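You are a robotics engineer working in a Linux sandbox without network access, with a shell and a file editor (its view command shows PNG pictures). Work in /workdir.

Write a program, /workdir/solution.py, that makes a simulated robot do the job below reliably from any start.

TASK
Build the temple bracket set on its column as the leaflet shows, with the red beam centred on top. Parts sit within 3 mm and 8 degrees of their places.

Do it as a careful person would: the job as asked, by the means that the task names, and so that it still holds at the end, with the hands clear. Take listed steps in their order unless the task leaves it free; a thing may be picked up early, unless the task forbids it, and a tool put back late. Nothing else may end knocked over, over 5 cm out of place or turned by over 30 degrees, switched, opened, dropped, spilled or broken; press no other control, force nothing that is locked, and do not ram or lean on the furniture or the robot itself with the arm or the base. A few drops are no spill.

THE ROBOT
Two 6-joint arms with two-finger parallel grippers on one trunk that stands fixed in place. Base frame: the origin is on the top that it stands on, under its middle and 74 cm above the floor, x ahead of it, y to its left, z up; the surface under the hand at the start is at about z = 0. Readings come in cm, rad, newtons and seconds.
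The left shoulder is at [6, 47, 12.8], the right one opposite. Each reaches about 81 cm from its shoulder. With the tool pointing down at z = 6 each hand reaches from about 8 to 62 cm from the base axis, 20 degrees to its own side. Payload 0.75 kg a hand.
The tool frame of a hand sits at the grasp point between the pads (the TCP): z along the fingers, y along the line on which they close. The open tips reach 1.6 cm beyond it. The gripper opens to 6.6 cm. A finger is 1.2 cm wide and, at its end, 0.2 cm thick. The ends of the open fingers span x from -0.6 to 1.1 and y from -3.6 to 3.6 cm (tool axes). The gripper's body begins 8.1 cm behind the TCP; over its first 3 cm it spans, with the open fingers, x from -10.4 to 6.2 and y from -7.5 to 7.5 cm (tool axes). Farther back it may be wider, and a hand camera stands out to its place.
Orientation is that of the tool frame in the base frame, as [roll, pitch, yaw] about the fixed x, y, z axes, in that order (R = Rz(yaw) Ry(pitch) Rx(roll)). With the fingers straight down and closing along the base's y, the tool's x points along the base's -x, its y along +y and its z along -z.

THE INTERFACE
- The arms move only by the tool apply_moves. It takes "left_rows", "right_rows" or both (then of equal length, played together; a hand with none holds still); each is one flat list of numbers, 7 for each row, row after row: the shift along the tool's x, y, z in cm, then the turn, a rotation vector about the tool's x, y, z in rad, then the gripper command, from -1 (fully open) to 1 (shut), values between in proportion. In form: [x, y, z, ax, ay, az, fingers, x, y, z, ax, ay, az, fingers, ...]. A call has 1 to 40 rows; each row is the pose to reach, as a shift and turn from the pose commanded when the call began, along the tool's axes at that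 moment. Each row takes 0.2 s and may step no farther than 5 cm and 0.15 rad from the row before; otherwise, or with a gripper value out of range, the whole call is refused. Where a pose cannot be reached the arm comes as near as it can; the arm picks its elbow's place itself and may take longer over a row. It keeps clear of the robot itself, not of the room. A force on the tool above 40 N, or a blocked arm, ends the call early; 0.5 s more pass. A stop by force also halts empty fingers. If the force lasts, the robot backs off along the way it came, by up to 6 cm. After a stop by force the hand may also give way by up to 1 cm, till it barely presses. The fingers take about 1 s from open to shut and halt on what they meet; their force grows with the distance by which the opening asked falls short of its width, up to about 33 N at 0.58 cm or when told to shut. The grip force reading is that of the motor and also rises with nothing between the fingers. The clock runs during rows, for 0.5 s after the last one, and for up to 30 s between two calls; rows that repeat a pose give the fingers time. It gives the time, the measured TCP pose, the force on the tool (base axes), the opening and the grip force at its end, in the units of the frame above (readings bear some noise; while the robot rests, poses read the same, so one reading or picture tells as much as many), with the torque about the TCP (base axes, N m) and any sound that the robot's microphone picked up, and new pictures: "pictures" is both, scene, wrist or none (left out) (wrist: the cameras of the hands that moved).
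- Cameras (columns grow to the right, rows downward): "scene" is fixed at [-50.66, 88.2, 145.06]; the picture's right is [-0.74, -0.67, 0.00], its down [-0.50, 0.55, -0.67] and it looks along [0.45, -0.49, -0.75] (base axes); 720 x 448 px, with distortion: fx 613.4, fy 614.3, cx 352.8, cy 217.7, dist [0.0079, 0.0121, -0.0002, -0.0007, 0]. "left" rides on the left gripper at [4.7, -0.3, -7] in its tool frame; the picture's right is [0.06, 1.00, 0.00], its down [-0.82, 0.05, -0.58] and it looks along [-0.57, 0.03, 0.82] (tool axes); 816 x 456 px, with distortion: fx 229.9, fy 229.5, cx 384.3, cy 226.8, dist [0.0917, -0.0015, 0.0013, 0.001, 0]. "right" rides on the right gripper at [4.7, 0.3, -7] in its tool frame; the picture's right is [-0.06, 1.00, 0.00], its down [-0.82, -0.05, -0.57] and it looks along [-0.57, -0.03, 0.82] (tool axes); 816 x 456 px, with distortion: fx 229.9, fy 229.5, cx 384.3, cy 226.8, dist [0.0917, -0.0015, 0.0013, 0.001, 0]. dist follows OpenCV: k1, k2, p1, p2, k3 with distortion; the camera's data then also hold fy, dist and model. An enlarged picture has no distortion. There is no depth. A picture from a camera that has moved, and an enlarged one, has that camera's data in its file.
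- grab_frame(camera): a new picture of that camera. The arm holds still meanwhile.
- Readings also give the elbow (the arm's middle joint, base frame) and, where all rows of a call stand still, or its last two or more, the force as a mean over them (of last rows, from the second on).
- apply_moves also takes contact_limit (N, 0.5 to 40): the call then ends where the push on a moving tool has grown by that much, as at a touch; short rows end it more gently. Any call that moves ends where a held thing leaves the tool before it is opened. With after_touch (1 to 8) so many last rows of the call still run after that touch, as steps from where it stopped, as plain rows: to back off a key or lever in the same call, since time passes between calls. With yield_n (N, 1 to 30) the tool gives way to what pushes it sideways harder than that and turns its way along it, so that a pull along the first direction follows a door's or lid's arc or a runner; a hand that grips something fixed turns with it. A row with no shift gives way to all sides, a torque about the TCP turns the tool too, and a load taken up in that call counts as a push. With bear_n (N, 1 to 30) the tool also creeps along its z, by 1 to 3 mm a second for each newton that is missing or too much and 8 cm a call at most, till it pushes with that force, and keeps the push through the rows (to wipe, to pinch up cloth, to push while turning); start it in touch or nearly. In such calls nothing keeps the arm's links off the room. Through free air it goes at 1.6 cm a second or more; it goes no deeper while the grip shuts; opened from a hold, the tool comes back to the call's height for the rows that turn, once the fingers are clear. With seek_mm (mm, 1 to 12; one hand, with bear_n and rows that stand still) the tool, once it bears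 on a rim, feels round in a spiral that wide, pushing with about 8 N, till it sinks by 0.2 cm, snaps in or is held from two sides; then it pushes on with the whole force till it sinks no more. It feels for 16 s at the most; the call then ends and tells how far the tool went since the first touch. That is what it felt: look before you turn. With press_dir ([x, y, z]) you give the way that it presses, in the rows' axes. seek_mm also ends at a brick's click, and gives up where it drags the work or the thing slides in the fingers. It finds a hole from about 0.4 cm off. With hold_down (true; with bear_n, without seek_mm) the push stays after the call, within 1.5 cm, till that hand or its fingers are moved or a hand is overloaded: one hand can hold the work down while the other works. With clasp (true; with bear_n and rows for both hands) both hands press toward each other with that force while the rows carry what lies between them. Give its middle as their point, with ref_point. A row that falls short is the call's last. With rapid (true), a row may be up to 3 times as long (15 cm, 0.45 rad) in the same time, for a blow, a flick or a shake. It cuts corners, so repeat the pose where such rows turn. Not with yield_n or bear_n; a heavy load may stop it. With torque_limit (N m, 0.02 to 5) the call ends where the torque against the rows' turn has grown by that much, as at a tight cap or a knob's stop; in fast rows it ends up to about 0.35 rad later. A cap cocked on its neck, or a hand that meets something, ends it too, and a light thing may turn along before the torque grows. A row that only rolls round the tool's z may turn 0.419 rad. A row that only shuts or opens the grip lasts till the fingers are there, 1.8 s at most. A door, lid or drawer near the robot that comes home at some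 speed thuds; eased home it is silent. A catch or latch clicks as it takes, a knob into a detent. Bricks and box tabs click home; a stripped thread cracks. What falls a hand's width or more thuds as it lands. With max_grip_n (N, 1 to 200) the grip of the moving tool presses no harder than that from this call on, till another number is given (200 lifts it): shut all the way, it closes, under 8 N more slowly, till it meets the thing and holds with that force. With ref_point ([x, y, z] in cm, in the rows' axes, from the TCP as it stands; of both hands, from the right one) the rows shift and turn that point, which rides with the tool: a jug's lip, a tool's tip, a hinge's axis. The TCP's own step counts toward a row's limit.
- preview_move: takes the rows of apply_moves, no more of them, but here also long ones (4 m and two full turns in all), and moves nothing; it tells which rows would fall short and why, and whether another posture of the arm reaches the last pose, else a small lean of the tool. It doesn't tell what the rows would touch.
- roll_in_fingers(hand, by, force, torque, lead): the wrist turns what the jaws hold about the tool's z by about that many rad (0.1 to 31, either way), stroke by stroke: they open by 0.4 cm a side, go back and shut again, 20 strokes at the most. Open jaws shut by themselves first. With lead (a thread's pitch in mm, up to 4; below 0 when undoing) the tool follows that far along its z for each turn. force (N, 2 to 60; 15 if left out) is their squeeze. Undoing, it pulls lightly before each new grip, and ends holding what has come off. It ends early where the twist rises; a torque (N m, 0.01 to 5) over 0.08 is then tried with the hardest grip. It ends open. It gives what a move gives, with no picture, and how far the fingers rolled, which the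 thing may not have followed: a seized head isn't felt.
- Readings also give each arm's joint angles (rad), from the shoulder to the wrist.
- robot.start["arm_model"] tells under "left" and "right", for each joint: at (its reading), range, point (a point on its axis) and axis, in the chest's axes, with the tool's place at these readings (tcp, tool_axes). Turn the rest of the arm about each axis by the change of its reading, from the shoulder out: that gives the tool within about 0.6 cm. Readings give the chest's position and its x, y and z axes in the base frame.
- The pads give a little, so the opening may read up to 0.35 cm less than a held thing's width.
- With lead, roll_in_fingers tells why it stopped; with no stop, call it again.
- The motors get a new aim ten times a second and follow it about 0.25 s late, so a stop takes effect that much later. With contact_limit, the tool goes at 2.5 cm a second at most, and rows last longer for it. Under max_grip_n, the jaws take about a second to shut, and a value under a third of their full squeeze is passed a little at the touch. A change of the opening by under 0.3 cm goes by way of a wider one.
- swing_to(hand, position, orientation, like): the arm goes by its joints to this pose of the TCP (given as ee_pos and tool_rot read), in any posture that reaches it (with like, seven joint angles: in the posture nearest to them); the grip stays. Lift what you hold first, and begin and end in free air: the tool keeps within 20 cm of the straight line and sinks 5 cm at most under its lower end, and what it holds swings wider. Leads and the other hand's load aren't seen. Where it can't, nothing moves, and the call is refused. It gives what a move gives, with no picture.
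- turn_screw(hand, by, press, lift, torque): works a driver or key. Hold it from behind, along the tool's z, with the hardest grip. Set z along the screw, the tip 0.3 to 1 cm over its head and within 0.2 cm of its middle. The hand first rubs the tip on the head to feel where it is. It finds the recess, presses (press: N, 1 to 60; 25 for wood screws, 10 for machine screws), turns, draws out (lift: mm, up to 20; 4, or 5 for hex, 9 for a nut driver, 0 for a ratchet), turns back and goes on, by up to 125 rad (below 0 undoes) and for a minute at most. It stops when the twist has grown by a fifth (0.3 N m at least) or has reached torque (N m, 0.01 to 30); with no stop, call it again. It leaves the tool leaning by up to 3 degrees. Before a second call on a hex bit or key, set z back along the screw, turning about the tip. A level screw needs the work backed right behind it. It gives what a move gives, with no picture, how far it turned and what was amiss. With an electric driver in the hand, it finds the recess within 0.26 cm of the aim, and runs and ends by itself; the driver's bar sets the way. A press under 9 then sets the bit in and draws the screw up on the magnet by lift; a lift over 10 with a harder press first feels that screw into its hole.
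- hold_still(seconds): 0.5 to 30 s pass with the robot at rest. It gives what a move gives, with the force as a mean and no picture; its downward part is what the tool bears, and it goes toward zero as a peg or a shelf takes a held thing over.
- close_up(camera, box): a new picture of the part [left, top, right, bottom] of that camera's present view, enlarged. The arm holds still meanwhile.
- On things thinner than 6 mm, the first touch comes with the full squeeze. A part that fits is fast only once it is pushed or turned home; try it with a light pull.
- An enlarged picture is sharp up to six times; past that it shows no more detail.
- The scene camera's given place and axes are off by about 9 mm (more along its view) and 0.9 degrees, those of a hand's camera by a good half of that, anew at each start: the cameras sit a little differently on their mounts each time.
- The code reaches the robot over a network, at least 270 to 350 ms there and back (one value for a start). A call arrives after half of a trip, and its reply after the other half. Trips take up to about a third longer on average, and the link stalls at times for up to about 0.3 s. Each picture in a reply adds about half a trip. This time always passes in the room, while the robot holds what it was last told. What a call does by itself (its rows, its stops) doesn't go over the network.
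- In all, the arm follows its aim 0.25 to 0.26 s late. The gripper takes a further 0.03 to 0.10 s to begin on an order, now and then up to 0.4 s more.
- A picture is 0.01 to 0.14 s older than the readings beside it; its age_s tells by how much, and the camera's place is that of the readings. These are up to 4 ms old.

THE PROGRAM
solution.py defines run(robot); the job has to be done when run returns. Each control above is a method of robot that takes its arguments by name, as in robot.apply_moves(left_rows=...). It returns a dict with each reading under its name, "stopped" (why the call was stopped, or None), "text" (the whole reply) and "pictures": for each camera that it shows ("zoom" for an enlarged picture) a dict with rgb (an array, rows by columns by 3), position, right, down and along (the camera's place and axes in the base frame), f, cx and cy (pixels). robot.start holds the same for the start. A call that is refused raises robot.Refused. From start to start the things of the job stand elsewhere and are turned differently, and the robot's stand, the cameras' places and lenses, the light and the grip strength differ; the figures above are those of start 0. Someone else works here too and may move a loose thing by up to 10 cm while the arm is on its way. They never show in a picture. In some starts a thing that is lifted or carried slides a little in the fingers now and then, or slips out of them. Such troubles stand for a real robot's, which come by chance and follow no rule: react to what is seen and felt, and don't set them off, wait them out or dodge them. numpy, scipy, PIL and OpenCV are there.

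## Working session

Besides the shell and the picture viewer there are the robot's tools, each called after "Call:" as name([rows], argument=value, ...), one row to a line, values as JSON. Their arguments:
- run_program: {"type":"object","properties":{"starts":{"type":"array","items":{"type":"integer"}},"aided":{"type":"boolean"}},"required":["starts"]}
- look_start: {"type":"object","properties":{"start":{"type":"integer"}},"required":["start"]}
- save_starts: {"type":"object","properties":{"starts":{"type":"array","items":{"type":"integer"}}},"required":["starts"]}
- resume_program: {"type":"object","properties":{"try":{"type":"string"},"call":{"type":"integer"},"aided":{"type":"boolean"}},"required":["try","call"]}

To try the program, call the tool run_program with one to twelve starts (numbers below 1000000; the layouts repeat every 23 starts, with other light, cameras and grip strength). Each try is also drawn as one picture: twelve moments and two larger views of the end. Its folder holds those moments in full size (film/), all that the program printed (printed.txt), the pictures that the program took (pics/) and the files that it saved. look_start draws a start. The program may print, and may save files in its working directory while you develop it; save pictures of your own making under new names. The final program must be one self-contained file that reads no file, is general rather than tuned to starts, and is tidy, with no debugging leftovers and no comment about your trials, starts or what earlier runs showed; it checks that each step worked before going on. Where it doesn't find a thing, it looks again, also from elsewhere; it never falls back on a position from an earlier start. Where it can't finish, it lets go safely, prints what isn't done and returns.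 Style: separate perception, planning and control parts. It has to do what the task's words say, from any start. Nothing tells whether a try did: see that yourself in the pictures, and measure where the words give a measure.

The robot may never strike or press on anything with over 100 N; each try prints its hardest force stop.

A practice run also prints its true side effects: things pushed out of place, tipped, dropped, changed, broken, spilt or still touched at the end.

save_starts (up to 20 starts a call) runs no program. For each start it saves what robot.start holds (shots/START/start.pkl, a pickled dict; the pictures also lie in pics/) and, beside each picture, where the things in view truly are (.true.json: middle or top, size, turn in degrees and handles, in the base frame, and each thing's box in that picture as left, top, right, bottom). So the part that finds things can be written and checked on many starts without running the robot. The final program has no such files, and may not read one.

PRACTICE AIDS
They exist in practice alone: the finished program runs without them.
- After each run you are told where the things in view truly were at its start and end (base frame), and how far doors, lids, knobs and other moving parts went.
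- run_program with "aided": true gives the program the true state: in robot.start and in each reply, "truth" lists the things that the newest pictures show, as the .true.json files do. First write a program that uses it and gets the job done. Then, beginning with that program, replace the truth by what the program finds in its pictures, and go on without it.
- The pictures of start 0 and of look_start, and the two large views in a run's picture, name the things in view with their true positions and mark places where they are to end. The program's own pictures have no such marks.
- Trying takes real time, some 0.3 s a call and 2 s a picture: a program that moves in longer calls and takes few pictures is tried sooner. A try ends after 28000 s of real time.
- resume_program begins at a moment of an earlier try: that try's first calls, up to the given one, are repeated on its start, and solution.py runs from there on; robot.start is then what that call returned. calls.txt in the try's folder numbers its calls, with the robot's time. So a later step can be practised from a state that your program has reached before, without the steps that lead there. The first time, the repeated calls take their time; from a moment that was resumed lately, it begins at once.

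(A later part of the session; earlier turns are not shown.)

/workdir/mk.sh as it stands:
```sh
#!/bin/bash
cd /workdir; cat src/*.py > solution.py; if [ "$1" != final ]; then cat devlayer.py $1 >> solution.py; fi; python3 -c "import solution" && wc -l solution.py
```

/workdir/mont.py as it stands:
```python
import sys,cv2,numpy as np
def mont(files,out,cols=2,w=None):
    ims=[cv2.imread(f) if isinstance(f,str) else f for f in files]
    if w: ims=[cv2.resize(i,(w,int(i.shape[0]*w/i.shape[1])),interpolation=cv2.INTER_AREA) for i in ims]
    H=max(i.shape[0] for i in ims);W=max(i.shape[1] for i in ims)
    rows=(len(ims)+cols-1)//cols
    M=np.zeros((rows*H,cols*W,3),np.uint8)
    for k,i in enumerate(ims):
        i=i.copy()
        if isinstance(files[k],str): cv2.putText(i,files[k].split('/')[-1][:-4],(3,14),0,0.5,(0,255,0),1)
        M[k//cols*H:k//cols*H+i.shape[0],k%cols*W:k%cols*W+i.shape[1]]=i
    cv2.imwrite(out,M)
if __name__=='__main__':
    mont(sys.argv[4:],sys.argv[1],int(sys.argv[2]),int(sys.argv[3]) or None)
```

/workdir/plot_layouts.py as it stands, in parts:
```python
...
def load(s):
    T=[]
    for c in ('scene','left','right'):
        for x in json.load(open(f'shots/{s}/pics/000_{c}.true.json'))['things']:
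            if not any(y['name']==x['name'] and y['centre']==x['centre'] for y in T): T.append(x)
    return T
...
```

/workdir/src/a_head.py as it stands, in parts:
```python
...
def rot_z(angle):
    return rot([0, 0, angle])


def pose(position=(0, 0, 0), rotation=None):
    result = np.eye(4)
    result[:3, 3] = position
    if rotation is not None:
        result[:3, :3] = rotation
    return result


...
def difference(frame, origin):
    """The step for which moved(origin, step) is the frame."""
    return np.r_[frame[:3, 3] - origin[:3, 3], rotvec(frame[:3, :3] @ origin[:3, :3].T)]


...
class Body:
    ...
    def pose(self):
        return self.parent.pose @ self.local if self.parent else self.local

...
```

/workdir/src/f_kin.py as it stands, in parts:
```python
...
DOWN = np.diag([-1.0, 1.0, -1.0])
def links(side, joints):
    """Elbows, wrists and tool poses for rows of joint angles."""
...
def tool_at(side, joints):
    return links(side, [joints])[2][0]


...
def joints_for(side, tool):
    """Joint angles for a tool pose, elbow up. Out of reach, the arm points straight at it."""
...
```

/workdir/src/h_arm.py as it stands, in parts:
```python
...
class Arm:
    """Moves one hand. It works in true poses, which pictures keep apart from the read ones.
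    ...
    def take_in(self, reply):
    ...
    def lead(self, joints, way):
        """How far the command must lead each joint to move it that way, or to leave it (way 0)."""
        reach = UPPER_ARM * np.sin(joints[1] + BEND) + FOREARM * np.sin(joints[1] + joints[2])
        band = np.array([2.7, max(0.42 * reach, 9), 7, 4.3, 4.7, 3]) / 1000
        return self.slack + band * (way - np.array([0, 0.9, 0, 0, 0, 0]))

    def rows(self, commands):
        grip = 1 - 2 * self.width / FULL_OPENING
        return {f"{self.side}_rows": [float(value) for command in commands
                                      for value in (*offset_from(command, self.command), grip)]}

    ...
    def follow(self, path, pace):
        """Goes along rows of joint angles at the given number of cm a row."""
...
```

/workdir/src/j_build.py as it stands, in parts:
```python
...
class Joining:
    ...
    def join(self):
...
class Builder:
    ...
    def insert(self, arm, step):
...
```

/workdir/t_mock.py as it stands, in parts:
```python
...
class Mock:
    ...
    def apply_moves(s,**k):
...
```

View /workdir/v/a.png

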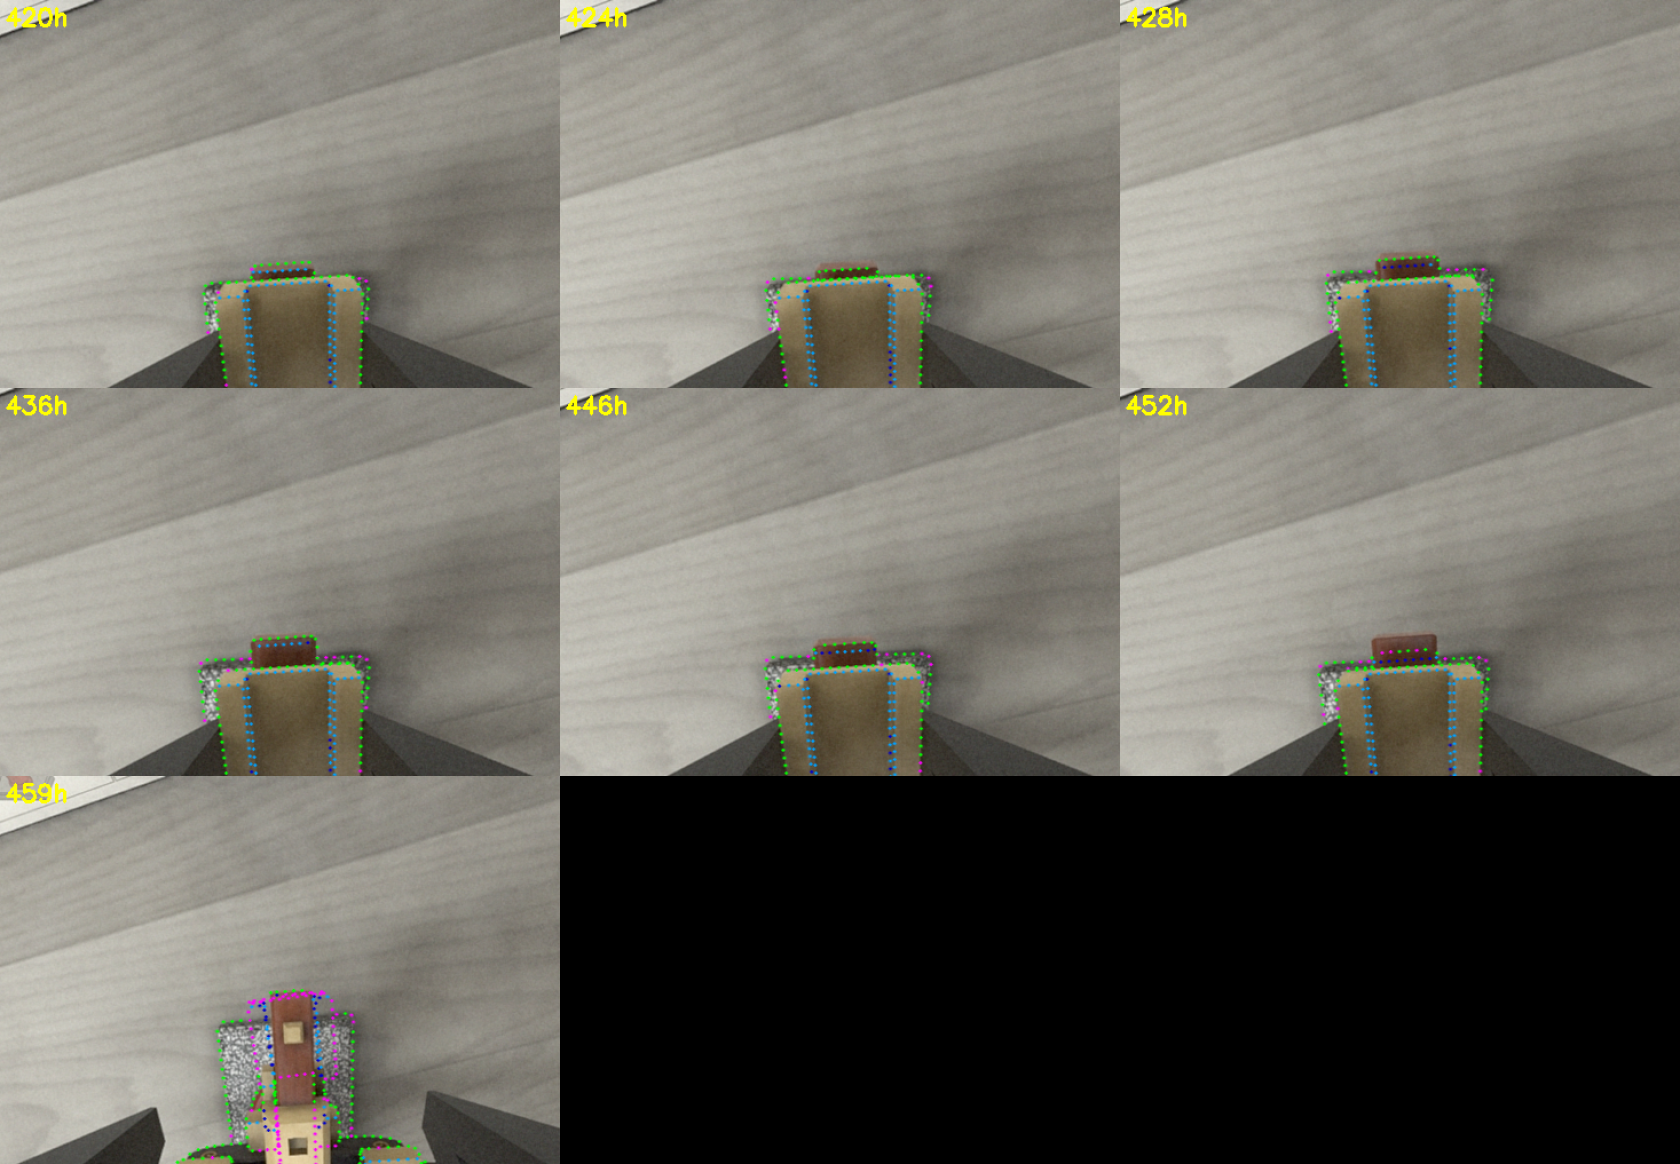

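```bash
cd /workdir; export OMP_NUM_THREADS=1 OPENBLAS_NUM_THREADS=1; ls runs; cat > t_idle.py <<'E'
from dev import *
M=[]
for d in sorted(glob.glob('runs/'+sys.argv[1])):
    D=pickle.load(open(d+'/dev.pkl','rb'));m=D['moves']
    for a,b in zip(m,m[1:]):
        if b['nudge'] and a['side']==b['side'] and b['c']-a['c']<=3: M.append((a,b))
print(len(M))
for j in range(6):
    print('joint',j)
    for name,sel in [('idle after idle',lambda a,b:b['way'][j]==0 and a['way'][j]==0),('idle after +',lambda a,b:b['way'][j]==0 and a['way'][j]>.5),('idle after -',lambda a,b:b['way'][j]==0 and a['way'][j]<-.5)]:
        v=np.array([[(b['after']-b['before'])[j],(b['cmd']-a['cmd'])[j]] for a,b in M if sel(a,b)])*1000
        if len(v): print('  %-16s n %3d slip mean %.2f sd %.2f  pct'%(name,len(v),v[:,0].mean(),v[:,0].std()),np.percentile(v[:,0],[2,10,50,90,98]),' dcmd %.1f sd %.1f'%(v[:,1].mean(),v[:,1].std()))
    for name,sel in [('+ after +',lambda a,b:b['way'][j]>0 and a['way'][j]>.5),('+ after 0',lambda a,b:b['way'][j]>0 and a['way'][j]==0),('+ after -',lambda a,b:b['way'][j]>0 and a['way'][j]<-.5),('- after +',lambda a,b:b['way'][j]<0 and a['way'][j]>.5),('- after 0',lambda a,b:b['way'][j]<0 and a['way'][j]==0),('- after -',lambda a,b:b['way'][j]<0 and a['way'][j]<-.5)]:
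        v=np.array([(b['after']-b['cmd']+b['lead'])[j] for a,b in M if sel(a,b)])*1000
        if len(v): print('  %-16s n %3d land mean %.2f sd %.2f'%(name,len(v),v.mean(),v.std()))
E
python3 t_idle.py '017*'
```

```text
003_start6
004_start6
004_start7
005_start7
006_start7
007_start0
007_start1
007_start12
007_start2
007_start4
007_start8
008_start13
008_start5
009_start13
009_start2
010_start13
010_start2
011_start13
011_start2
012_start0
012_start13
012_start19
012_start20
012_start3
012_start8
013_start3
014_start3
015_start20
015_start3
015_start8
016_start0
016_start10
016_start13
016_start15
016_start19
016_start3
017_start0
017_start10
017_start13
017_start15
017_start19
017_start3
568
joint 0
  idle after idle  n 278 slip mean 0.09 sd 1.13  pct [-2.   -1.    0.    2.    3.46]  dcmd 0.2 sd 1.1
  idle after +     n  80 slip mean 0.43 sd 0.93  pct [-1.42 -0.    0.    2.    2.  ]  dcmd -2.6 sd 1.2
  idle after -     n  70 slip mean -0.24 sd 1.26  pct [-2.  -2.   0.   1.1  2. ]  dcmd 2.7 sd 1.3
  + after +        n  17 land mean -0.63 sd 2.25
  + after 0        n  27 land mean -0.46 sd 1.83
  + after -        n  19 land mean -0.93 sd 2.08
  - after +        n  14 land mean 0.00 sd 1.93
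  - after 0        n  22 land mean 0.94 sd 1.54
  - after -        n  27 land mean -0.21 sd 2.45
joint 1
  idle after idle  n  66 slip mean -0.44 sd 0.92  pct [-2. -2. -0.  0.  0.]  dcmd -0.1 sd 1.6
  idle after +     n  73 slip mean 1.22 sd 1.59  pct [-0.  -0.   1.   2.8  6. ]  dcmd -19.8 sd 3.2
  idle after -     n  35 slip mean -2.03 sd 1.50  pct [-4.96 -4.   -2.   -0.    0.  ]  dcmd 21.2 sd 3.7
  + after +        n 203 land mean -1.28 sd 3.32
  + after 0        n  54 land mean -1.57 sd 3.45
  + after -        n  58 land mean -1.96 sd 4.20
  - after +        n  39 land mean 1.69 sd 3.52
  - after 0        n  20 land mean 2.29 sd 4.54
  - after -        n  15 land mean 1.79 sd 3.37
joint 2
  idle after idle  n 212 slip mean 0.46 sd 3.23  pct [-5.   -2.    0.    3.    8.78]  dcmd 1.0 sd 3.7
  idle after +     n 176 slip mean 1.68 sd 3.21  pct [-7.  -0.   2.   5.   8.5]  dcmd -7.5 sd 3.2
  idle after -     n  26 slip mean -2.46 sd 3.03  pct [-9. -6. -2.  1.  3.]  dcmd 8.1 sd 3.5
  + after +        n  56 land mean -1.57 sd 5.20
  + after 0        n  53 land mean -1.66 sd 5.97
  + after -        n   6 land mean -1.34 sd 6.05
  - after +        n   7 land mean -1.86 sd 2.92
  - after 0        n  23 land mean 0.88 sd 4.44
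  - after -        n   9 land mean -0.09 sd 4.63
joint 3
  idle after idle  n  80 slip mean -0.25 sd 1.98  pct [-4.42 -3.   -0.    2.    3.42]  dcmd -0.2 sd 2.0
  idle after +     n  66 slip mean -0.15 sd 2.95  pct [-6.7 -2.  -0.   2.   7.5]  dcmd -4.4 sd 2.2
  idle after -     n  66 slip mean 0.59 sd 2.10  pct [-3.  -2.   0.   3.   4.7]  dcmd 4.0 sd 1.7
  + after +        n  53 land mean -0.31 sd 6.00
  + after 0        n  30 land mean -0.84 sd 3.48
  + after -        n  76 land mean 1.29 sd 3.16
  - after +        n  75 land mean -0.44 sd 4.78
  - after 0        n  46 land mean 0.98 sd 2.89
  - after -        n  69 land mean -0.28 sd 3.26
joint 4
  idle after idle  n  63 slip mean -0.05 sd 2.89  pct [-6.52 -3.    0.    3.    6.52]  dcmd -0.3 sd 3.1
  idle after +     n  31 slip mean -0.23 sd 2.61  pct [-5.8 -4.   0.   2.   4.4]  dcmd -5.5 sd 2.8
  idle after -     n 113 slip mean -0.81 sd 3.25  pct [-7.  -4.  -1.   2.8  7. ]  dcmd 4.1 sd 3.1
  + after +        n  24 land mean 1.45 sd 4.68
  + after 0        n  28 land mean 0.18 sd 4.28
  + after -        n  84 land mean -0.08 sd 4.13
  - after +        n  51 land mean -0.45 sd 4.39
  - after 0        n  58 land mean 0.13 sd 4.35
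  - after -        n 116 land mean -2.10 sd 4.66
joint 5
  idle after idle  n  74 slip mean 0.27 sd 1.42  pct [-2.54 -0.7   0.    2.    4.  ]  dcmd 0.3 sd 1.4
  idle after +     n  61 slip mean 0.30 sd 2.74  pct [-6.6 -3.   0.   3.   5. ]  dcmd -3.1 sd 1.9
  idle after -     n  61 slip mean 0.75 sd 2.58  pct [-3.8 -2.   0.   3.   6.8]  dcmd 3.4 sd 2.7
  + after +        n  66 land mean 0.46 sd 3.79
  + after 0        n  38 land mean 0.04 sd 3.36
  + after -        n  87 land mean -0.76 sd 4.85
  - after +        n  65 land mean 1.25 sd 4.02
  - after 0        n  40 land mean 0.64 sd 3.10
  - after -        n  72 land mean -1.22 sd 4.77
```

```bash
cd /workdir; ls -la exp; cat t_nudge.py | head -30; cat t_band.py | head -30
```

```text
total 44
drwxr-xr-x  2 agent agent 4096 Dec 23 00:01 .
drwxr-xr-x 11 agent agent 4096 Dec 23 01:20 ..
-rw-r--r--  1 agent agent 3989 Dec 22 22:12 base.py
-rw-r--r--  1 agent agent  739 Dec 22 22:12 e1.py
-rw-r--r--  1 agent agent 2461 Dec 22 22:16 e2.py
-rw-r--r--  1 agent agent 1514 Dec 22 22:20 e3.py
-rw-r--r--  1 agent agent  533 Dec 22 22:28 e4.py
-rw-r--r--  1 agent agent 1102 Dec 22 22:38 e5.py
-rw-r--r--  1 agent agent  946 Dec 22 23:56 prev.py
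-rw-r--r--  1 agent agent  726 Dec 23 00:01 short.py
-rw-r--r--  1 agent agent   14 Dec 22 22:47 stop3.py
from dev import *
rows=[]
for name in sys.argv[1:]:
  for d in glob.glob('runs/'+name):
    M=Run(d[5:]).D['moves']
    for p,m in zip(M,M[1:]):
        if m['nudge'] and p['side']==m['side'] and m['c']-p['c']==2:
            rows.append([m['way'],p['way'],1e3*(m['cmd']-p['cmd']),1e3*(m['after']-m['before']),1e3*(m['cmd']-m['lead']-m['before']),1e3*(m['cmd']-m['after']-m['slack'])])
rows=np.array(rows);print(rows.shape)
im=np.full((600,1500,3),255,np.uint8)
for k in range(6):
    ox,oy=(k%3)*500+250,(k//3)*300+150
    cv2.line(im,(ox-240,oy),(ox+240,oy),(0,0,0));cv2.line(im,(ox,oy-145),(ox,oy+145),(0,0,0));cv2.line(im,(ox-145,oy+145),(ox+145,oy-145),(200,200,200))
    for t in range(-20,21,5): cv2.line(im,(ox+12*t,oy-3),(ox+12*t,oy+3),(0,0,0))
    for w,pw,dc,dq,want,lag in rows[:,:,k]:
        if abs(dc)<20 and abs(dq)<12: cv2.circle(im,(int(ox+12*dc),int(oy-12*dq)),3,((0,0,0) if pw==0 else (0,0,255)) if w==0 else (0,180,0) if w*pw>0 else (255,0,0) if pw==0 else (255,0,255),-1)
cv2.imwrite('v/a.png',im)
from dev import *
np.set_printoptions(precision=1)
for d in sorted(sum((glob.glob('runs/'+a+'*') for a in sys.argv[1:]),[])):
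    M=pickle.load(open(d+'/dev.pkl','rb'))['moves']
    for side in SIDES:
        N=[m for m in M if m['nudge'] and m['side']==side]
        if len(N)<12: continue
        W=np.array([m['way'] for m in N]);S=1000*np.array([m['cmd']-m['after']-m['lead'] for m in N]);Mv=1000*np.array([m['after']-m['before'] for m in N])
        f=lambda g:np.array([g(j) for j in range(6)])
        print(d[5:],side[0],len(N),'short',f(lambda j:np.mean((S*W)[W[:,j]!=0,j])),'sd',f(lambda j:np.std((S*W)[W[:,j]!=0,j])),'idle',f(lambda j:np.sqrt(np.mean(np.r_[0,Mv[W[:,j]==0,j]]**2))))
```

```bash
cd /workdir; cat > exp/e6.py <<'E'

def run(robot):
    arm=Arm(robot,'right');R=[]
    arm.follow(np.array([arm.joints,joints_for('right',pose((36,-14,22),rot_z(.5)@DOWN))]),3)
    q=joints_for('right',arm.command)
    def go(tag,*qs):
        r=robot.apply_moves(**arm.rows(list(links('right',qs)[2])));arm.command=tool_at('right',qs[-1]);arm.take_in(r)
        R.append((tag,qs[-1].copy(),arm.joints,r['right_ee_pos'],r['right_tool_rot'],r['right_contact_force'],r['right_moment'],r['t']))
    q=arm.joints+arm.lead(arm.joints,0)
    for i in range(6): go('hold',q)
    E=np.eye(6)
    for i in range(5):
        go('sh',q+.035*E[1]);go('sh',q-.035*E[1])
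    go('sh',q)
    for j,st,n in((2,.002,9),(4,.002,7),(1,.004,9),(0,.001,7)):
        for k in [*range(1,n+1),*range(n-1,-n-1,-1),*range(-n+1,1)]: go('st%d'%j,q+k*st*E[j])
    pickle.dump(R,open('e6.pkl','wb'))
E
./mk.sh exp/e6.py
```

```text
2258 solution.py
```

Call:
run_program(starts=[3])

```text
start 3: the program ran to its end; ended at 154 s after 146 calls; force stops 0; side effects: none; picture: runs/018_start3/film.png
truly, at the start (base frame, cm): stone-footed column middle [37.1, -4.9, 4.5], turned -86.0 degrees; large bearing block middle [23.6, -7.8, 1.8], turned -108.0 degrees; short reddish arm middle [15.9, 20.3, 1.6], turned -40.0 degrees; short black arm middle [17.0, 0.7, 1.6], turned -164.0 degrees; long reddish arm middle [37.0, 24.1, 1.6], turned 103.0 degrees; long black arm middle [48.1, -2.1, 1.6], turned -99.0 degrees; small bearing block middle [34.1, -29.3, 1.2], turned -25.0 degrees; small bearing block middle [41.6, -15.9, 1.2], turned -8.0 degrees; small bearing block middle [34.2, -23.6, 1.2], turned 174.0 degrees; small bearing block middle [21.3, -45.5, 1.2], turned -70.0 degrees; small bearing block middle [21.5, -20.4, 1.2], turned 118.0 degrees; small bearing block middle [31.3, -15.9, 1.2], turned -93.0 degrees; small bearing block middle [42.4, -47.9, 1.2], turned -99.0 degrees; eave beam middle [48.5, -32.7, 1.2], turned -92.0 degrees; lattice panel middle [39.8, 49.2, 6.5], turned 0.0 degrees; plain panel middle [39.8, 44.8, 6.5], turned 0.0 degrees
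truly, at the end (base frame, cm): stone-footed column middle [37.1, -4.9, 4.5], turned -86.0 degrees; large bearing block middle [23.6, -7.8, 1.8], turned -108.0 degrees; short reddish arm middle [15.9, 20.3, 1.6], turned -40.0 degrees; short black arm middle [17.0, 0.7, 1.6], turned -164.0 degrees; long reddish arm middle [37.0, 24.1, 1.6], turned 103.0 degrees; long black arm middle [48.1, -2.1, 1.6], turned -99.0 degrees; small bearing block middle [34.1, -29.3, 1.2], turned -25.0 degrees; small bearing block middle [41.6, -15.9, 1.2], turned -8.0 degrees; small bearing block middle [34.2, -23.6, 1.2], turned 174.0 degrees; small bearing block middle [21.3, -45.5, 1.2], turned -70.0 degrees; small bearing block middle [21.5, -20.4, 1.2], turned 118.0 degrees; small bearing block middle [31.3, -15.9, 1.2], turned -93.0 degrees; small bearing block middle [42.4, -47.9, 1.2], turned -99.0 degrees; eave beam middle [48.5, -32.7, 1.2], turned -92.0 degrees; lattice panel middle [39.8, 49.2, 6.5], turned 0.0 degrees; plain panel middle [39.8, 44.8, 6.5], turned 0.0 degrees
```

```bash
cd /workdir; cat > t_e6.py <<'E'
from dev import *
R=pickle.load(open('runs/018_start3/e6.pkl','rb'));q0=R[0][1];j0=R[0][2]
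np.set_printoptions(precision=1)
for r in R[:18]:
    p=joints_for('right',pose(r[3],Rotation.from_euler('xyz',r[4]).as_matrix()))
    print(r[0],((r[1]-q0)*1000)[1],(r[2]-j0)*1000,(p-r[2])*1000,np.array(r[5]))
for j in (2,4,1,0):
    print(j,' '.join('%.0f:%.0f'%((r[1]-q0)[j]*1000,(r[2]-j0)[j]*1000) for r in R if r[0]=='st%d'%j))
    print('   others',np.ptp([(r[2]-j0)*1000 for r in R if r[0]=='st%d'%j],axis=0))
E
python3 t_e6.py
```

```text
hold 0.0 [0. 0. 0. 0. 0. 0.] [ 0.8 -0.3  0.5 -1.  -1.6  1.7] [0.1 0.4 0. ]
hold 0.0 [0. 0. 0. 0. 0. 0.] [ 0.6 -0.5  0.2 -1.  -1.1  1.6] [0.6 1.2 0.4]
hold 0.0 [0. 0. 0. 0. 0. 0.] [ 0.5 -1.3  0.6 -1.  -0.8  1.4] [ 0.4  0.7 -0.3]
hold 0.0 [-0.  0. -2. -0.  2. -0.] [ 0.5 -1.8  3.1 -1.  -2.7  1.4] [ 0.8 -0.8 -0.9]
hold 0.0 [-0.  0. -2. -0.  2. -0.] [ 1.  -1.5  2.3 -1.9 -1.9  1.8] [ 0.4  0.3 -1.4]
hold 0.0 [-0.  0. -2. -0.  2. -0.] [ 0.8 -1.8  2.4 -1.9 -1.7  1.6] [ 0.   0.5 -1.4]
sh 35.00000000000003 [-0. 17.  0. -7.  0. -0.] [ 0.5 -0.8  0.4 -0.6 -0.8  0.8] [-3.1 -3.3 -1.7]
sh -35.00000000000003 [  6. -16.  -2.  -9.  -0.   3.] [-1.3 -0.4  1.1  0.7 -1.6  2. ] [4.3 4.1 1.7]
sh 35.00000000000003 [  4.   7.  12.  -5. -10.   3.] [ 0.6  0.2  1.5 -1.1 -2.8  2.3] [0.4 1.1 1.3]
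sh -35.00000000000003 [  4. -24.  18.  -7. -10.   3.] [ 0.2 -0.2 -0.7 -0.6 -0.1  1.6] [ 0.9  3.1 -0.7]
sh 35.00000000000003 [  6.   9.  19.  -7. -12.   5.] [-0.8  0.7 -0.9 -0.6 -0.   0.7] [-3.2 -3.  -3.1]
sh -35.00000000000003 [  6. -18.   7.  -9.  -1.   5.] [-0.9  1.  -1.   0.5 -1.5  0.4] [ 0.5 -0.5 -2.7]
sh 35.00000000000003 [ 6.  3.  9. -9. -1.  5.] [-0.6  1.1 -0.9 -0.3 -0.1  0.7] [0.6 0.6 2.2]
sh -35.00000000000003 [  6. -30.  14.  -7.  -5.   5.] [-0.   0.3  0.9 -1.1 -1.4  1.3] [4.9 4.8 1.7]
sh 35.00000000000003 [ 6.  9. 18. -9. -7.  5.] [ 0.1  0.1 -1.7  0.2 -0.1  1.5] [-2.1 -2.8 -0.8]
sh -35.00000000000003 [  6. -19.   9.  -5.  -1.   5.] [-0.4  0.2  0.2 -1.  -1.8  1.1] [ 0.9  1.2 -1.9]
sh 0.0 [  6. -19.   9.  -7.  -3.   5.] [-0.3 -1.8  1.8 -0.3 -3.2  1.1] [-3.9 -3.3 -1.4]
st2 0.0 [  6. -19.   9.  -7.  -3.   5.] [-0.3 -1.2  0.6 -0.3 -2.6  1.1] [-2.3 -2.2  0.3]
2 2:9 4:7 6:7 8:7 10:7 12:12 14:12 16:16 18:18 16:18 14:18 12:16 10:12 8:12 6:7 4:7 2:5 0:4 -2:4 -4:4 -6:2 -8:-2 -10:-2 -12:-10 -14:-14 -16:-16 -18:-16 -16:-9 -14:-9 -12:-9 -10:-5 -8:-3 -6:-3 -4:2 -2:4 0:4
   others [ 2. 10. 34.  2.  9.  0.]
4 2:-7 4:-7 6:2 8:2 10:2 12:2 14:4 12:4 10:6 8:6 6:6 4:6 2:4 0:4 -2:4 -4:4 -6:-1 -8:-7 -10:-8 -12:-14 -14:-14 -12:-15 -10:-15 -8:-15 -6:-15 -4:-15 -2:-15 0:-5
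   others [ 2.  2.  7.  0. 21.  0.]
1 4:-7 8:-7 12:-4 16:-4 20:-2 24:7 28:9 32:9 36:17 32:17 28:17 24:17 20:17 16:17 12:17 8:17 4:17 0:16 -4:10 -8:7 -12:5 -16:2 -20:-2 -24:-9 -28:-18 -32:-18 -36:-24 -32:-26 -28:-26 -24:-26 -20:-26 -16:-26 -12:-26 -8:-26 -4:-26 0:-26
   others [ 2. 43.  8.  4. 11.  2.]
0 1:4 2:4 3:4 4:4 5:4 6:4 7:7 6:7 5:7 4:7 3:7 2:7 1:7 0:6 -1:6 -2:6 -3:6 -4:4 -5:4 -6:2 -7:0 -6:0 -5:0 -4:0 -3:0 -2:0 -1:0 0:0
   others [7. 8. 7. 0. 9. 7.]
```

```bash
cd /workdir; cat > exp/e7.py <<'E'

def run(robot):
    arm=Arm(robot,'right');R=[]
    arm.follow(np.array([arm.joints,joints_for('right',pose((36,-14,22),rot_z(.5)@DOWN))]),3)
    q=joints_for('right',arm.command)
    def rec(tag,r,q):
        arm.take_in(r);R.append((tag,q.copy(),arm.joints,r['right_ee_pos'],r['right_tool_rot'],r['right_contact_force'],r['right_moment'],r['t'],r['text']))
    def go(tag,*qs):
        r=robot.apply_moves(**arm.rows(list(links('right',qs)[2])));arm.command=tool_at('right',qs[-1]);rec(tag,r,qs[-1])
    d=np.array([.03,.06,.04,.04,.04,.04])
    for i in range(50): go('a',q-d,q-d,q-d/2,q)
    for i in range(30): go('b',q-d,q-d,*[q-d*s for s in np.linspace(1,0,12)[1:]])
    for i in range(30): go('c',q-d,q-d,q-d/2,q);robot.hold_still(seconds=10)
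    q=arm.joints+arm.lead(arm.joints,0)
    for i in range(40): go('h',q,q,q,q,q)
    for i in range(30): rec('s',robot.hold_still(seconds=1.5),q)
    for i in range(40): go('t',*[q+(i%2)*.0005]*5)
    pickle.dump(R,open('e7.pkl','wb'))
E
./mk.sh exp/e7.py
```

```text
2259 solution.py
```

Call:
run_program(starts=[3])

```text
start 3: the program ran to its end; ended at 779 s after 251 calls; force stops 0; side effects: none; picture: runs/019_start3/film.png
truly, at the start (base frame, cm): stone-footed column middle [37.1, -4.9, 4.5], turned -86.0 degrees; large bearing block middle [23.6, -7.8, 1.8], turned -108.0 degrees; short reddish arm middle [15.9, 20.3, 1.6], turned -40.0 degrees; short black arm middle [17.0, 0.7, 1.6], turned -164.0 degrees; long reddish arm middle [37.0, 24.1, 1.6], turned 103.0 degrees; long black arm middle [48.1, -2.1, 1.6], turned -99.0 degrees; small bearing block middle [34.1, -29.3, 1.2], turned -25.0 degrees; small bearing block middle [41.6, -15.9, 1.2], turned -8.0 degrees; small bearing block middle [34.2, -23.6, 1.2], turned 174.0 degrees; small bearing block middle [21.3, -45.5, 1.2], turned -70.0 degrees; small bearing block middle [21.5, -20.4, 1.2], turned 118.0 degrees; small bearing block middle [31.3, -15.9, 1.2], turned -93.0 degrees; small bearing block middle [42.4, -47.9, 1.2], turned -99.0 degrees; eave beam middle [48.5, -32.7, 1.2], turned -92.0 degrees; lattice panel middle [39.8, 49.2, 6.5], turned 0.0 degrees; plain panel middle [39.8, 44.8, 6.5], turned 0.0 degrees
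truly, at the end (base frame, cm): stone-footed column middle [37.1, -4.9, 4.5], turned -86.0 degrees; large bearing block middle [23.6, -7.8, 1.8], turned -108.0 degrees; short reddish arm middle [15.9, 20.3, 1.6], turned -40.0 degrees; short black arm middle [17.0, 0.7, 1.6], turned -164.0 degrees; long reddish arm middle [37.0, 24.1, 1.6], turned 103.0 degrees; long black arm middle [48.1, -2.1, 1.6], turned -99.0 degrees; small bearing block middle [34.1, -29.3, 1.2], turned -25.0 degrees; small bearing block middle [41.6, -15.9, 1.2], turned -8.0 degrees; small bearing block middle [34.2, -23.6, 1.2], turned 174.0 degrees; small bearing block middle [21.3, -45.5, 1.2], turned -70.0 degrees; small bearing block middle [21.5, -20.4, 1.2], turned 118.0 degrees; small bearing block middle [31.3, -15.9, 1.2], turned -93.0 degrees; small bearing block middle [42.4, -47.9, 1.2], turned -99.0 degrees; eave beam middle [48.5, -32.7, 1.2], turned -92.0 degrees; lattice panel middle [39.8, 49.2, 6.5], turned 0.0 degrees; plain panel middle [39.8, 44.8, 6.5], turned 0.0 degrees
```

```bash
cd /workdir; cat > t_e7.py <<'E'
from dev import *
R=pickle.load(open('runs/019_start3/e7.pkl','rb'));j0=R[0][2]
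np.set_printoptions(precision=2)
for tag in 'abchst':
    J=np.array([r[2] for r in R if r[0]==tag]);X=np.array([difference(tool_at('right',j),tool_at('right',j0)) for j in J])*([10]*3+[1000]*3);J=(J-j0)*1000
    F=np.array([r[5] for r in R if r[0]==tag])
    ac=lambda A:[(np.corrcoef(a[1:],a[:-1])[0,1]) for a in A.T]
    print(tag,'J mean',J.mean(0),'sd',J.std(0),'\n  X sd',X.std(0),'ac',np.array(ac(X)),'F sd',F.std(0),np.array(ac(F)))
    if tag=='a':
        print(np.corrcoef(J.T));print(np.corrcoef(X.T))
    if tag in 'ac':
        for k in (0,1,2): print('  ',' '.join('%.1f'%x for x in X[:,k]))
print(R[5][8])
E
python3 t_e7.py 2>/dev/null
```

```text
a J mean [-4.66 -0.48 -2.88  1.    2.52 -5.82] sd [3.05 5.02 8.97 1.6  5.24 3.54] 
  X sd [1.24 1.32 1.2  1.66 1.77 2.03] ac [0.1  0.17 0.43 0.02 0.   0.1 ] F sd [0.54 0.53 0.57] [-0.22 -0.09 -0.07]
[[ 1.    0.04 -0.09 -0.32  0.12  0.82]
 [ 0.04  1.   -0.9   0.12  0.63  0.05]
 [-0.09 -0.9   1.   -0.06 -0.87 -0.07]
 [-0.32  0.12 -0.06  1.    0.02 -0.22]
 [ 0.12  0.63 -0.87  0.02  1.    0.08]
 [ 0.82  0.05 -0.07 -0.22  0.08  1.  ]]
[[ 1.   -0.04 -0.03  0.13  0.02 -0.06]
 [-0.04  1.    0.15  0.12 -0.04  0.01]
 [-0.03  0.15  1.    0.08 -0.17  0.07]
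 [ 0.13  0.12  0.08  1.   -0.16 -0.  ]
 [ 0.02 -0.04 -0.17 -0.16  1.   -0.05]
 [-0.06  0.01  0.07 -0.   -0.05  1.  ]]
   0.0 2.0 1.4 0.5 1.2 1.6 1.5 -0.8 0.2 -1.8 0.7 2.5 2.4 2.1 1.6 1.4 -0.6 2.9 -0.6 0.5 1.5 3.1 1.1 0.6 1.3 1.2 4.1 0.5 1.4 1.6 -0.4 -0.1 2.6 2.2 2.1 2.2 2.0 3.4 0.6 3.2 2.9 1.6 2.7 1.5 1.1 0.4 1.9 3.2 1.1 -1.0
   0.0 -0.9 -1.1 -0.8 -1.8 -4.0 -1.0 -0.3 -3.5 -2.0 -1.9 -1.0 -4.4 -1.4 -0.6 0.2 -1.1 -1.2 -0.7 0.6 1.3 -0.6 -1.5 -1.2 -2.3 -1.9 -1.4 0.9 -1.2 -0.6 -1.8 -0.5 -1.7 2.4 -2.4 -1.6 0.4 -1.0 -1.3 -1.7 -0.5 -2.1 -0.2 -3.0 -1.9 -3.3 -4.0 -3.1 -2.5 -1.1
   0.0 1.7 2.7 1.3 1.5 1.2 1.2 -0.6 -0.2 1.6 2.1 1.0 0.7 0.0 -1.3 -0.7 -0.3 1.9 2.7 2.0 1.1 -0.1 -1.2 1.6 0.3 0.9 1.1 2.9 1.8 2.1 2.7 3.6 2.5 2.7 1.2 1.6 1.1 0.2 0.9 0.8 2.0 2.7 -0.3 0.3 -1.8 1.0 -0.5 2.1 1.8 0.4
b J mean [-5.43  1.07 -1.57  3.    2.8  -7.6 ] sd [1.52 2.82 4.67 1.46 3.46 2.15] 
  X sd [0.57 0.77 0.95 2.65 2.78 1.85] ac [-0.35  0.29  0.18  0.02 -0.06 -0.08] F sd [0.85 0.98 1.06] [-0.14 -0.08 -0.18]
c J mean [-3.77  1.27 -4.63  1.2   3.53 -6.57] sd [ 2.86  5.7  10.47  1.85  5.25  3.62] 
  X sd [1.32 1.43 1.54 2.61 2.21 2.51] ac [ 0.19  0.36  0.28  0.17 -0.1  -0.02] F sd [0.7  0.55 0.46] [ 0.15 -0.08 -0.11]
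   3.2 2.1 2.2 2.4 -2.0 1.6 0.1 1.8 -0.0 1.1 -0.0 -0.1 1.7 3.7 3.8 1.5 -0.1 -0.3 -1.2 1.5 1.5 2.4 1.0 1.7 -0.2 1.0 2.2 1.0 0.8 2.1
   -2.2 -0.8 -1.4 -0.4 -0.2 -1.5 -2.6 -2.6 0.7 -2.0 -2.4 -3.9 -2.2 0.9 0.9 -0.1 -1.4 -1.4 -0.4 0.3 -0.1 -1.4 -2.0 -0.5 -2.0 1.1 -1.4 0.1 2.5 1.7
   1.4 1.9 4.3 0.5 -1.4 0.0 -0.9 -0.0 -0.4 0.6 1.2 0.4 2.1 0.6 1.2 -0.5 -0.0 0.3 3.0 1.4 0.5 4.0 1.8 1.4 -3.5 -1.0 0.7 1.4 2.3 1.3
h J mean [  4.75  19.35 -47.03  -9.    23.1   -5.  ] sd [0.66 1.48 1.86 0.   1.16 0.  ] 
  X sd [0.15 0.35 0.47 1.06 0.95 0.64] ac [0.72 0.89 0.83 0.84 0.84 0.88] F sd [0.78 0.87 1.  ] [0.34 0.58 0.45]
s J mean [  5.    21.   -48.    -9.    24.    -3.73] sd [0.   0.   0.   0.   0.   0.96] 
  X sd [0.   0.   0.   0.03 0.01 0.96] ac [0.93 0.93 0.93 0.93 0.93 0.93] F sd [0.43 0.54 0.4 ] [-0.12  0.08 -0.03]
t J mean [  3.45  17.   -30.3   -9.    14.78  -4.  ] sd [0.84 2.28 5.85 0.   3.69 1.  ] 
  X sd [0.38 0.54 1.2  2.38 2.15 0.9 ] ac [0.77 0.86 0.76 0.76 0.76 0.88] F sd [1.5  1.74 1.48] [0.45 0.44 0.26]
t: 13.5
left_ee_pos: [39.57, 47.02, 20.44]
left_tool_rot: [-3.142, -0.012, 3.138]
left_contact_force: [-1.0, -0.4, -0.8]
left_moment: [0.01, -0.08, 0.0]
left_opening: 6.6
left_grasp_force: 0.0
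left_joint angles: [0.0, -0.066, 0.0, 1.728, 0.0, 1.492, -0.003]
left_elbow: [9.91, 47.0, 43.09]
right_ee_pos: [36.35, -13.98, 22.47]
right_tool_rot: [-3.14, 0.025, -2.642]
right_contact_force: [0.1, 0.0, 1.5]
right_moment: [0.08, -0.1, 0.03]
right_opening: 6.6
right_grasp_force: 0.0
right_joint angles: [0.831, 0.298, 0.0, 1.18, -0.009, 1.641, 0.332]
right_elbow: [15.79, -36.3, 39.7]
right joints allow a turn about the tool's z of: [2.618, -3.316]
chest position: [0.0, -0.0, 12.78]
chest axes: [[1.0, 0.0, 0.0], [0.0, 1.0, 0.0], [0.0, 0.0, 1.0]]
```

```bash
cd /workdir; cat > exp/e8.py <<'E'

def run(robot):
    arm=Arm(robot,'right');R=[]
    arm.follow(np.array([arm.joints,joints_for('right',pose((36,-14,22),rot_z(.5)@DOWN))]),3)
    q=joints_for('right',arm.command)
    def rec(tag,r,q):
        arm.take_in(r);R.append((tag,q.copy(),arm.joints,r['right_ee_pos'],r['right_tool_rot'],r['right_contact_force'],r['right_moment'],r['t'],r['text']))
    def go(tag,*qs,**k):
        r=robot.apply_moves(**arm.rows(list(links('right',qs)[2])),**k);arm.command=tool_at('right',qs[-1]);rec(tag,r,qs[-1])
    d=np.array([.03,.06,.04,.04,.04,.04]);N=24
    for i in range(N): go('plain',q-d,q-d,q-d/2,q);go('then still',q)
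    for i in range(N): go('rep3',q-d,q-d,q-d/2,q,q,q)
    for i in range(N): go('tiny',q-d,q-d,q-d/2,q-d/100,q)
    for i in range(N): go('taper',q-d,q-d,q-d/2,q-d/4,q-d/8,q-d/16,q-d/32,q)
    for i in range(N): go('lim',q-d,q-d,q-d/2,q,contact_limit=40)
    for n in (1,2,5,12,36):
        for i in range(N): go('back',q-d/2,q-d);go('sep%d'%n,*[q-d*s for s in np.linspace(1,0,n+1)[1:]])
    for i in range(N): go('back',q-d,q-2*d,q-3*d);go('far',q-2*d,q-d,q)
    for i in range(N): go('back',q-d,q-2*d,q-3*d);go('farslow',*[q-3*d*s for s in np.linspace(1,0,37)[1:]])
    pickle.dump(R,open('e7.pkl','wb'))
E
./mk.sh exp/e8.py; cat > t_e7.py <<'E'
from dev import *
R=pickle.load(open(glob.glob('runs/%s*/e7.pkl'%sys.argv[1])[0],'rb'));j0=np.mean([r[2] for r in R if r[0]==R[0][0]],axis=0)
np.set_printoptions(precision=2)
for tag in dict.fromkeys(r[0] for r in R):
    if tag=='back': continue
    J=np.array([r[2] for r in R if r[0]==tag]);X=np.array([difference(tool_at('right',j),tool_at('right',j0)) for j in J])*([10]*3+[1000]*3);J=(J-j0)*1000
    F=np.array([r[5] for r in R if r[0]==tag])
    print('%-10s'%tag,'Jm',J.mean(0).round(0),'Xsd',X.std(0),'Fsd',F.std(0).round(1))
E
```

```text
2261 solution.py
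```

Call:
run_program(starts=[3])

```text
start 3: the program crashed; ended at 854 s after 386 calls; force stops 0; side effects: none; picture: runs/020_start3/film.png
truly, at the start (base frame, cm): stone-footed column middle [37.1, -4.9, 4.5], turned -86.0 degrees; large bearing block middle [23.6, -7.8, 1.8], turned -108.0 degrees; short reddish arm middle [15.9, 20.3, 1.6], turned -40.0 degrees; short black arm middle [17.0, 0.7, 1.6], turned -164.0 degrees; long reddish arm middle [37.0, 24.1, 1.6], turned 103.0 degrees; long black arm middle [48.1, -2.1, 1.6], turned -99.0 degrees; small bearing block middle [34.1, -29.3, 1.2], turned -25.0 degrees; small bearing block middle [41.6, -15.9, 1.2], turned -8.0 degrees; small bearing block middle [34.2, -23.6, 1.2], turned 174.0 degrees; small bearing block middle [21.3, -45.5, 1.2], turned -70.0 degrees; small bearing block middle [21.5, -20.4, 1.2], turned 118.0 degrees; small bearing block middle [31.3, -15.9, 1.2], turned -93.0 degrees; small bearing block middle [42.4, -47.9, 1.2], turned -99.0 degrees; eave beam middle [48.5, -32.7, 1.2], turned -92.0 degrees; lattice panel middle [39.8, 49.2, 6.5], turned 0.0 degrees; plain panel middle [39.8, 44.8, 6.5], turned 0.0 degrees
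truly, at the end (base frame, cm): stone-footed column middle [37.1, -4.9, 4.5], turned -86.0 degrees; large bearing block middle [23.6, -7.8, 1.8], turned -108.0 degrees; short reddish arm middle [15.9, 20.3, 1.6], turned -40.0 degrees; short black arm middle [17.0, 0.7, 1.6], turned -164.0 degrees; long reddish arm middle [37.0, 24.1, 1.6], turned 103.0 degrees; long black arm middle [48.1, -2.1, 1.6], turned -99.0 degrees; small bearing block middle [34.1, -29.3, 1.2], turned -25.0 degrees; small bearing block middle [41.6, -15.9, 1.2], turned -8.0 degrees; small bearing block middle [34.2, -23.6, 1.2], turned 174.0 degrees; small bearing block middle [21.3, -45.5, 1.2], turned -70.0 degrees; small bearing block middle [21.5, -20.4, 1.2], turned 118.0 degrees; small bearing block middle [31.3, -15.9, 1.2], turned -93.0 degrees; small bearing block middle [42.4, -47.9, 1.2], turned -99.0 degrees; eave beam middle [48.5, -32.7, 1.2], turned -92.0 degrees; lattice panel middle [39.8, 49.2, 6.5], turned 0.0 degrees; plain panel middle [39.8, 44.8, 6.5], turned 0.0 degrees
Traceback (most recent call last):
  File "solution.py", line 2259, in run
    for i in range(N): go('back',q-d,q-2*d,q-3*d);go('far',q-2*d,q-d,q)
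                       ~~^^^^^^^^^^^^^^^^^^^^^^^^
  File "solution.py", line 2250, in go
    r=robot.apply_moves(**arm.rows(list(links('right',qs)[2])),**k);arm.command=tool_at('right',qs[-1]);rec(tag,r,qs[-1])
Refused: row 3 steps farther than a row can; nothing moved
```

```bash
cd /workdir; python3 t_e7.py 020
```

```text
Traceback (most recent call last):
  File "/workdir/t_e7.py", line 2, in <module>
    R=pickle.load(open(glob.glob('runs/%s*/e7.pkl'%sys.argv[1])[0],'rb'));j0=np.mean([r[2] for r in R if r[0]==R[0][0]],axis=0)
                       ~~~~~~~~~~~~~~~~~~~~~~~~~~~~~~~~~~~~~~~~^^^
IndexError: list index out of range
```

```bash
cd /workdir; sed -i "s/go('back',q-d,q-2\*d,q-3\*d)/go('back',*[q-d*s for s in np.linspace(0,3,7)[1:]])/; s/go('far',q-2\*d,q-d,q)/go('far',*[q-d*s for s in np.linspace(3,0,7)[1:]])/" exp/e8.py; ./mk.sh exp/e8.py; tail -4 exp/e8.py
```

```text
2261 solution.py
        for i in range(N): go('back',q-d/2,q-d);go('sep%d'%n,*[q-d*s for s in np.linspace(1,0,n+1)[1:]])
    for i in range(N): go('back',*[q-d*s for s in np.linspace(0,3,7)[1:]]);go('far',*[q-d*s for s in np.linspace(3,0,7)[1:]])
    for i in range(N): go('back',*[q-d*s for s in np.linspace(0,3,7)[1:]]);go('farslow',*[q-3*d*s for s in np.linspace(1,0,37)[1:]])
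    pickle.dump(R,open('e7.pkl','wb'))
```

Call:
run_program(starts=[3])

```text
start 3: the program ran to its end; ended at 1192 s after 481 calls; force stops 0; side effects: none; picture: runs/021_start3/film.png
truly, at the start (base frame, cm): stone-footed column middle [37.1, -4.9, 4.5], turned -86.0 degrees; large bearing block middle [23.6, -7.8, 1.8], turned -108.0 degrees; short reddish arm middle [15.9, 20.3, 1.6], turned -40.0 degrees; short black arm middle [17.0, 0.7, 1.6], turned -164.0 degrees; long reddish arm middle [37.0, 24.1, 1.6], turned 103.0 degrees; long black arm middle [48.1, -2.1, 1.6], turned -99.0 degrees; small bearing block middle [34.1, -29.3, 1.2], turned -25.0 degrees; small bearing block middle [41.6, -15.9, 1.2], turned -8.0 degrees; small bearing block middle [34.2, -23.6, 1.2], turned 174.0 degrees; small bearing block middle [21.3, -45.5, 1.2], turned -70.0 degrees; small bearing block middle [21.5, -20.4, 1.2], turned 118.0 degrees; small bearing block middle [31.3, -15.9, 1.2], turned -93.0 degrees; small bearing block middle [42.4, -47.9, 1.2], turned -99.0 degrees; eave beam middle [48.5, -32.7, 1.2], turned -92.0 degrees; lattice panel middle [39.8, 49.2, 6.5], turned 0.0 degrees; plain panel middle [39.8, 44.8, 6.5], turned 0.0 degrees
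truly, at the end (base frame, cm): stone-footed column middle [37.1, -4.9, 4.5], turned -86.0 degrees; large bearing block middle [23.6, -7.8, 1.8], turned -108.0 degrees; short reddish arm middle [15.9, 20.3, 1.6], turned -40.0 degrees; short black arm middle [17.0, 0.7, 1.6], turned -164.0 degrees; long reddish arm middle [37.0, 24.1, 1.6], turned 103.0 degrees; long black arm middle [48.1, -2.1, 1.6], turned -99.0 degrees; small bearing block middle [34.1, -29.3, 1.2], turned -25.0 degrees; small bearing block middle [41.6, -15.9, 1.2], turned -8.0 degrees; small bearing block middle [34.2, -23.6, 1.2], turned 174.0 degrees; small bearing block middle [21.3, -45.5, 1.2], turned -70.0 degrees; small bearing block middle [21.5, -20.4, 1.2], turned 118.0 degrees; small bearing block middle [31.3, -15.9, 1.2], turned -93.0 degrees; small bearing block middle [42.4, -47.9, 1.2], turned -99.0 degrees; eave beam middle [48.5, -32.7, 1.2], turned -92.0 degrees; lattice panel middle [39.8, 49.2, 6.5], turned 0.0 degrees; plain panel middle [39.8, 44.8, 6.5], turned 0.0 degrees
```

```bash
cd /workdir; python3 t_e7.py 021
```

```text
plain      Jm [ 0.  0. -0. -0.  0.  0.] Xsd [1.26 1.46 1.13 1.64 1.47 3.16] Fsd [0.6 0.8 0.6]
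then still Jm [1. 1. 2. 1. 2. 1.] Xsd [1.25 1.53 1.23 2.17 2.88 2.84] Fsd [0.7 0.8 0.8]
rep3       Jm [-1.  2.  0.  1.  3. -1.] Xsd [1.4  1.41 1.69 2.52 2.94 2.21] Fsd [1.  1.  0.8]
tiny       Jm [ 1.  2. -0.  0.  1.  1.] Xsd [1.25 0.97 1.05 2.62 2.2  2.  ] Fsd [0.7 0.8 0.8]
taper      Jm [ 1.  3.  1.  2.  2. -0.] Xsd [0.65 0.67 0.82 2.16 2.43 1.36] Fsd [1.  1.  1.1]
lim        Jm [ 2.  2. -2. -1.  3.  1.] Xsd [1.32 1.33 0.87 1.73 2.   1.6 ] Fsd [0.6 0.6 0.6]
sep1       Jm [ 1.  1.  2. -1. -5.  1.] Xsd [1.56 1.64 1.95 1.7  1.79 1.91] Fsd [0.6 0.6 0.6]
sep2       Jm [ 2. -7. 13.  1. -5. -0.] Xsd [1.08 0.81 1.12 2.   2.21 1.27] Fsd [0.6 0.4 0.4]
sep5       Jm [  7. -16.  31.  -1. -12.   6.] Xsd [0.97 0.47 1.03 1.97 1.92 1.55] Fsd [0.6 0.6 0.5]
sep12      Jm [  9. -23.  45.   1. -18.   8.] Xsd [0.72 0.67 0.91 3.31 2.64 1.9 ] Fsd [0.9 1.  1.1]
sep36      Jm [ 12. -29.  59.   1. -21.  15.] Xsd [0.95 0.52 1.04 3.21 2.97 1.95] Fsd [1.3 1.6 1.4]
far        Jm [ 14. -36.  65.  -1. -28.  13.] Xsd [1.09 1.12 1.15 1.82 1.83 2.74] Fsd [0.6 0.5 0.5]
farslow    Jm [ 16. -40.  74.   1. -31.  17.] Xsd [0.92 0.7  0.66 2.29 2.3  1.68] Fsd [1.  0.9 0.6]
```

```bash
cd /workdir; cat > exp/e9.py <<'E'

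def run(robot):
    arm=Arm(robot,'right');R=[]
    arm.follow(np.array([arm.joints,joints_for('right',pose((36,-14,22),rot_z(.5)@DOWN))]),3)
    q=joints_for('right',arm.command)
    def rec(tag,r,q):
        arm.take_in(r);R.append((tag,q.copy(),arm.joints,r['right_ee_pos'],r['right_tool_rot'],r['right_contact_force'],r['right_moment'],r['t'],r['text']))
    def sw(tag,q):
        T=tool_at('right',q)
        rec(tag,robot.swing_to(hand='right',position=T[:3,3].tolist(),orientation=Rotation.from_matrix(T[:3,:3]).as_euler('xyz').tolist(),like=np.insert(q,2,0).tolist()),q)
    d=np.array([.03,.06,.04,.04,.04,.04]);N=20;E=np.eye(6)
    try:
        for i in range(N): sw('back',q-d);sw('swing',q)
        for i in range(N): sw('back',q-d/2);sw('swing2',q)
        q=arm.joints+arm.lead(arm.joints,0)-arm.slack
        for i in range(8): sw('sh+',q+.035*E[1]);sw('sh-',q-.035*E[1])
        for j,st,n in((2,.002,9),(4,.002,7),(1,.004,9),(0,.001,7)):
            for k in [*range(1,n+1),*range(n-1,-n-1,-1),*range(-n+1,1)]: sw('st%d'%j,q+k*st*E[j])
    except Exception as e: print(repr(e))
    pickle.dump(R,open('e7.pkl','wb'))
E
./mk.sh exp/e9.py
```

```text
2261 solution.py
```

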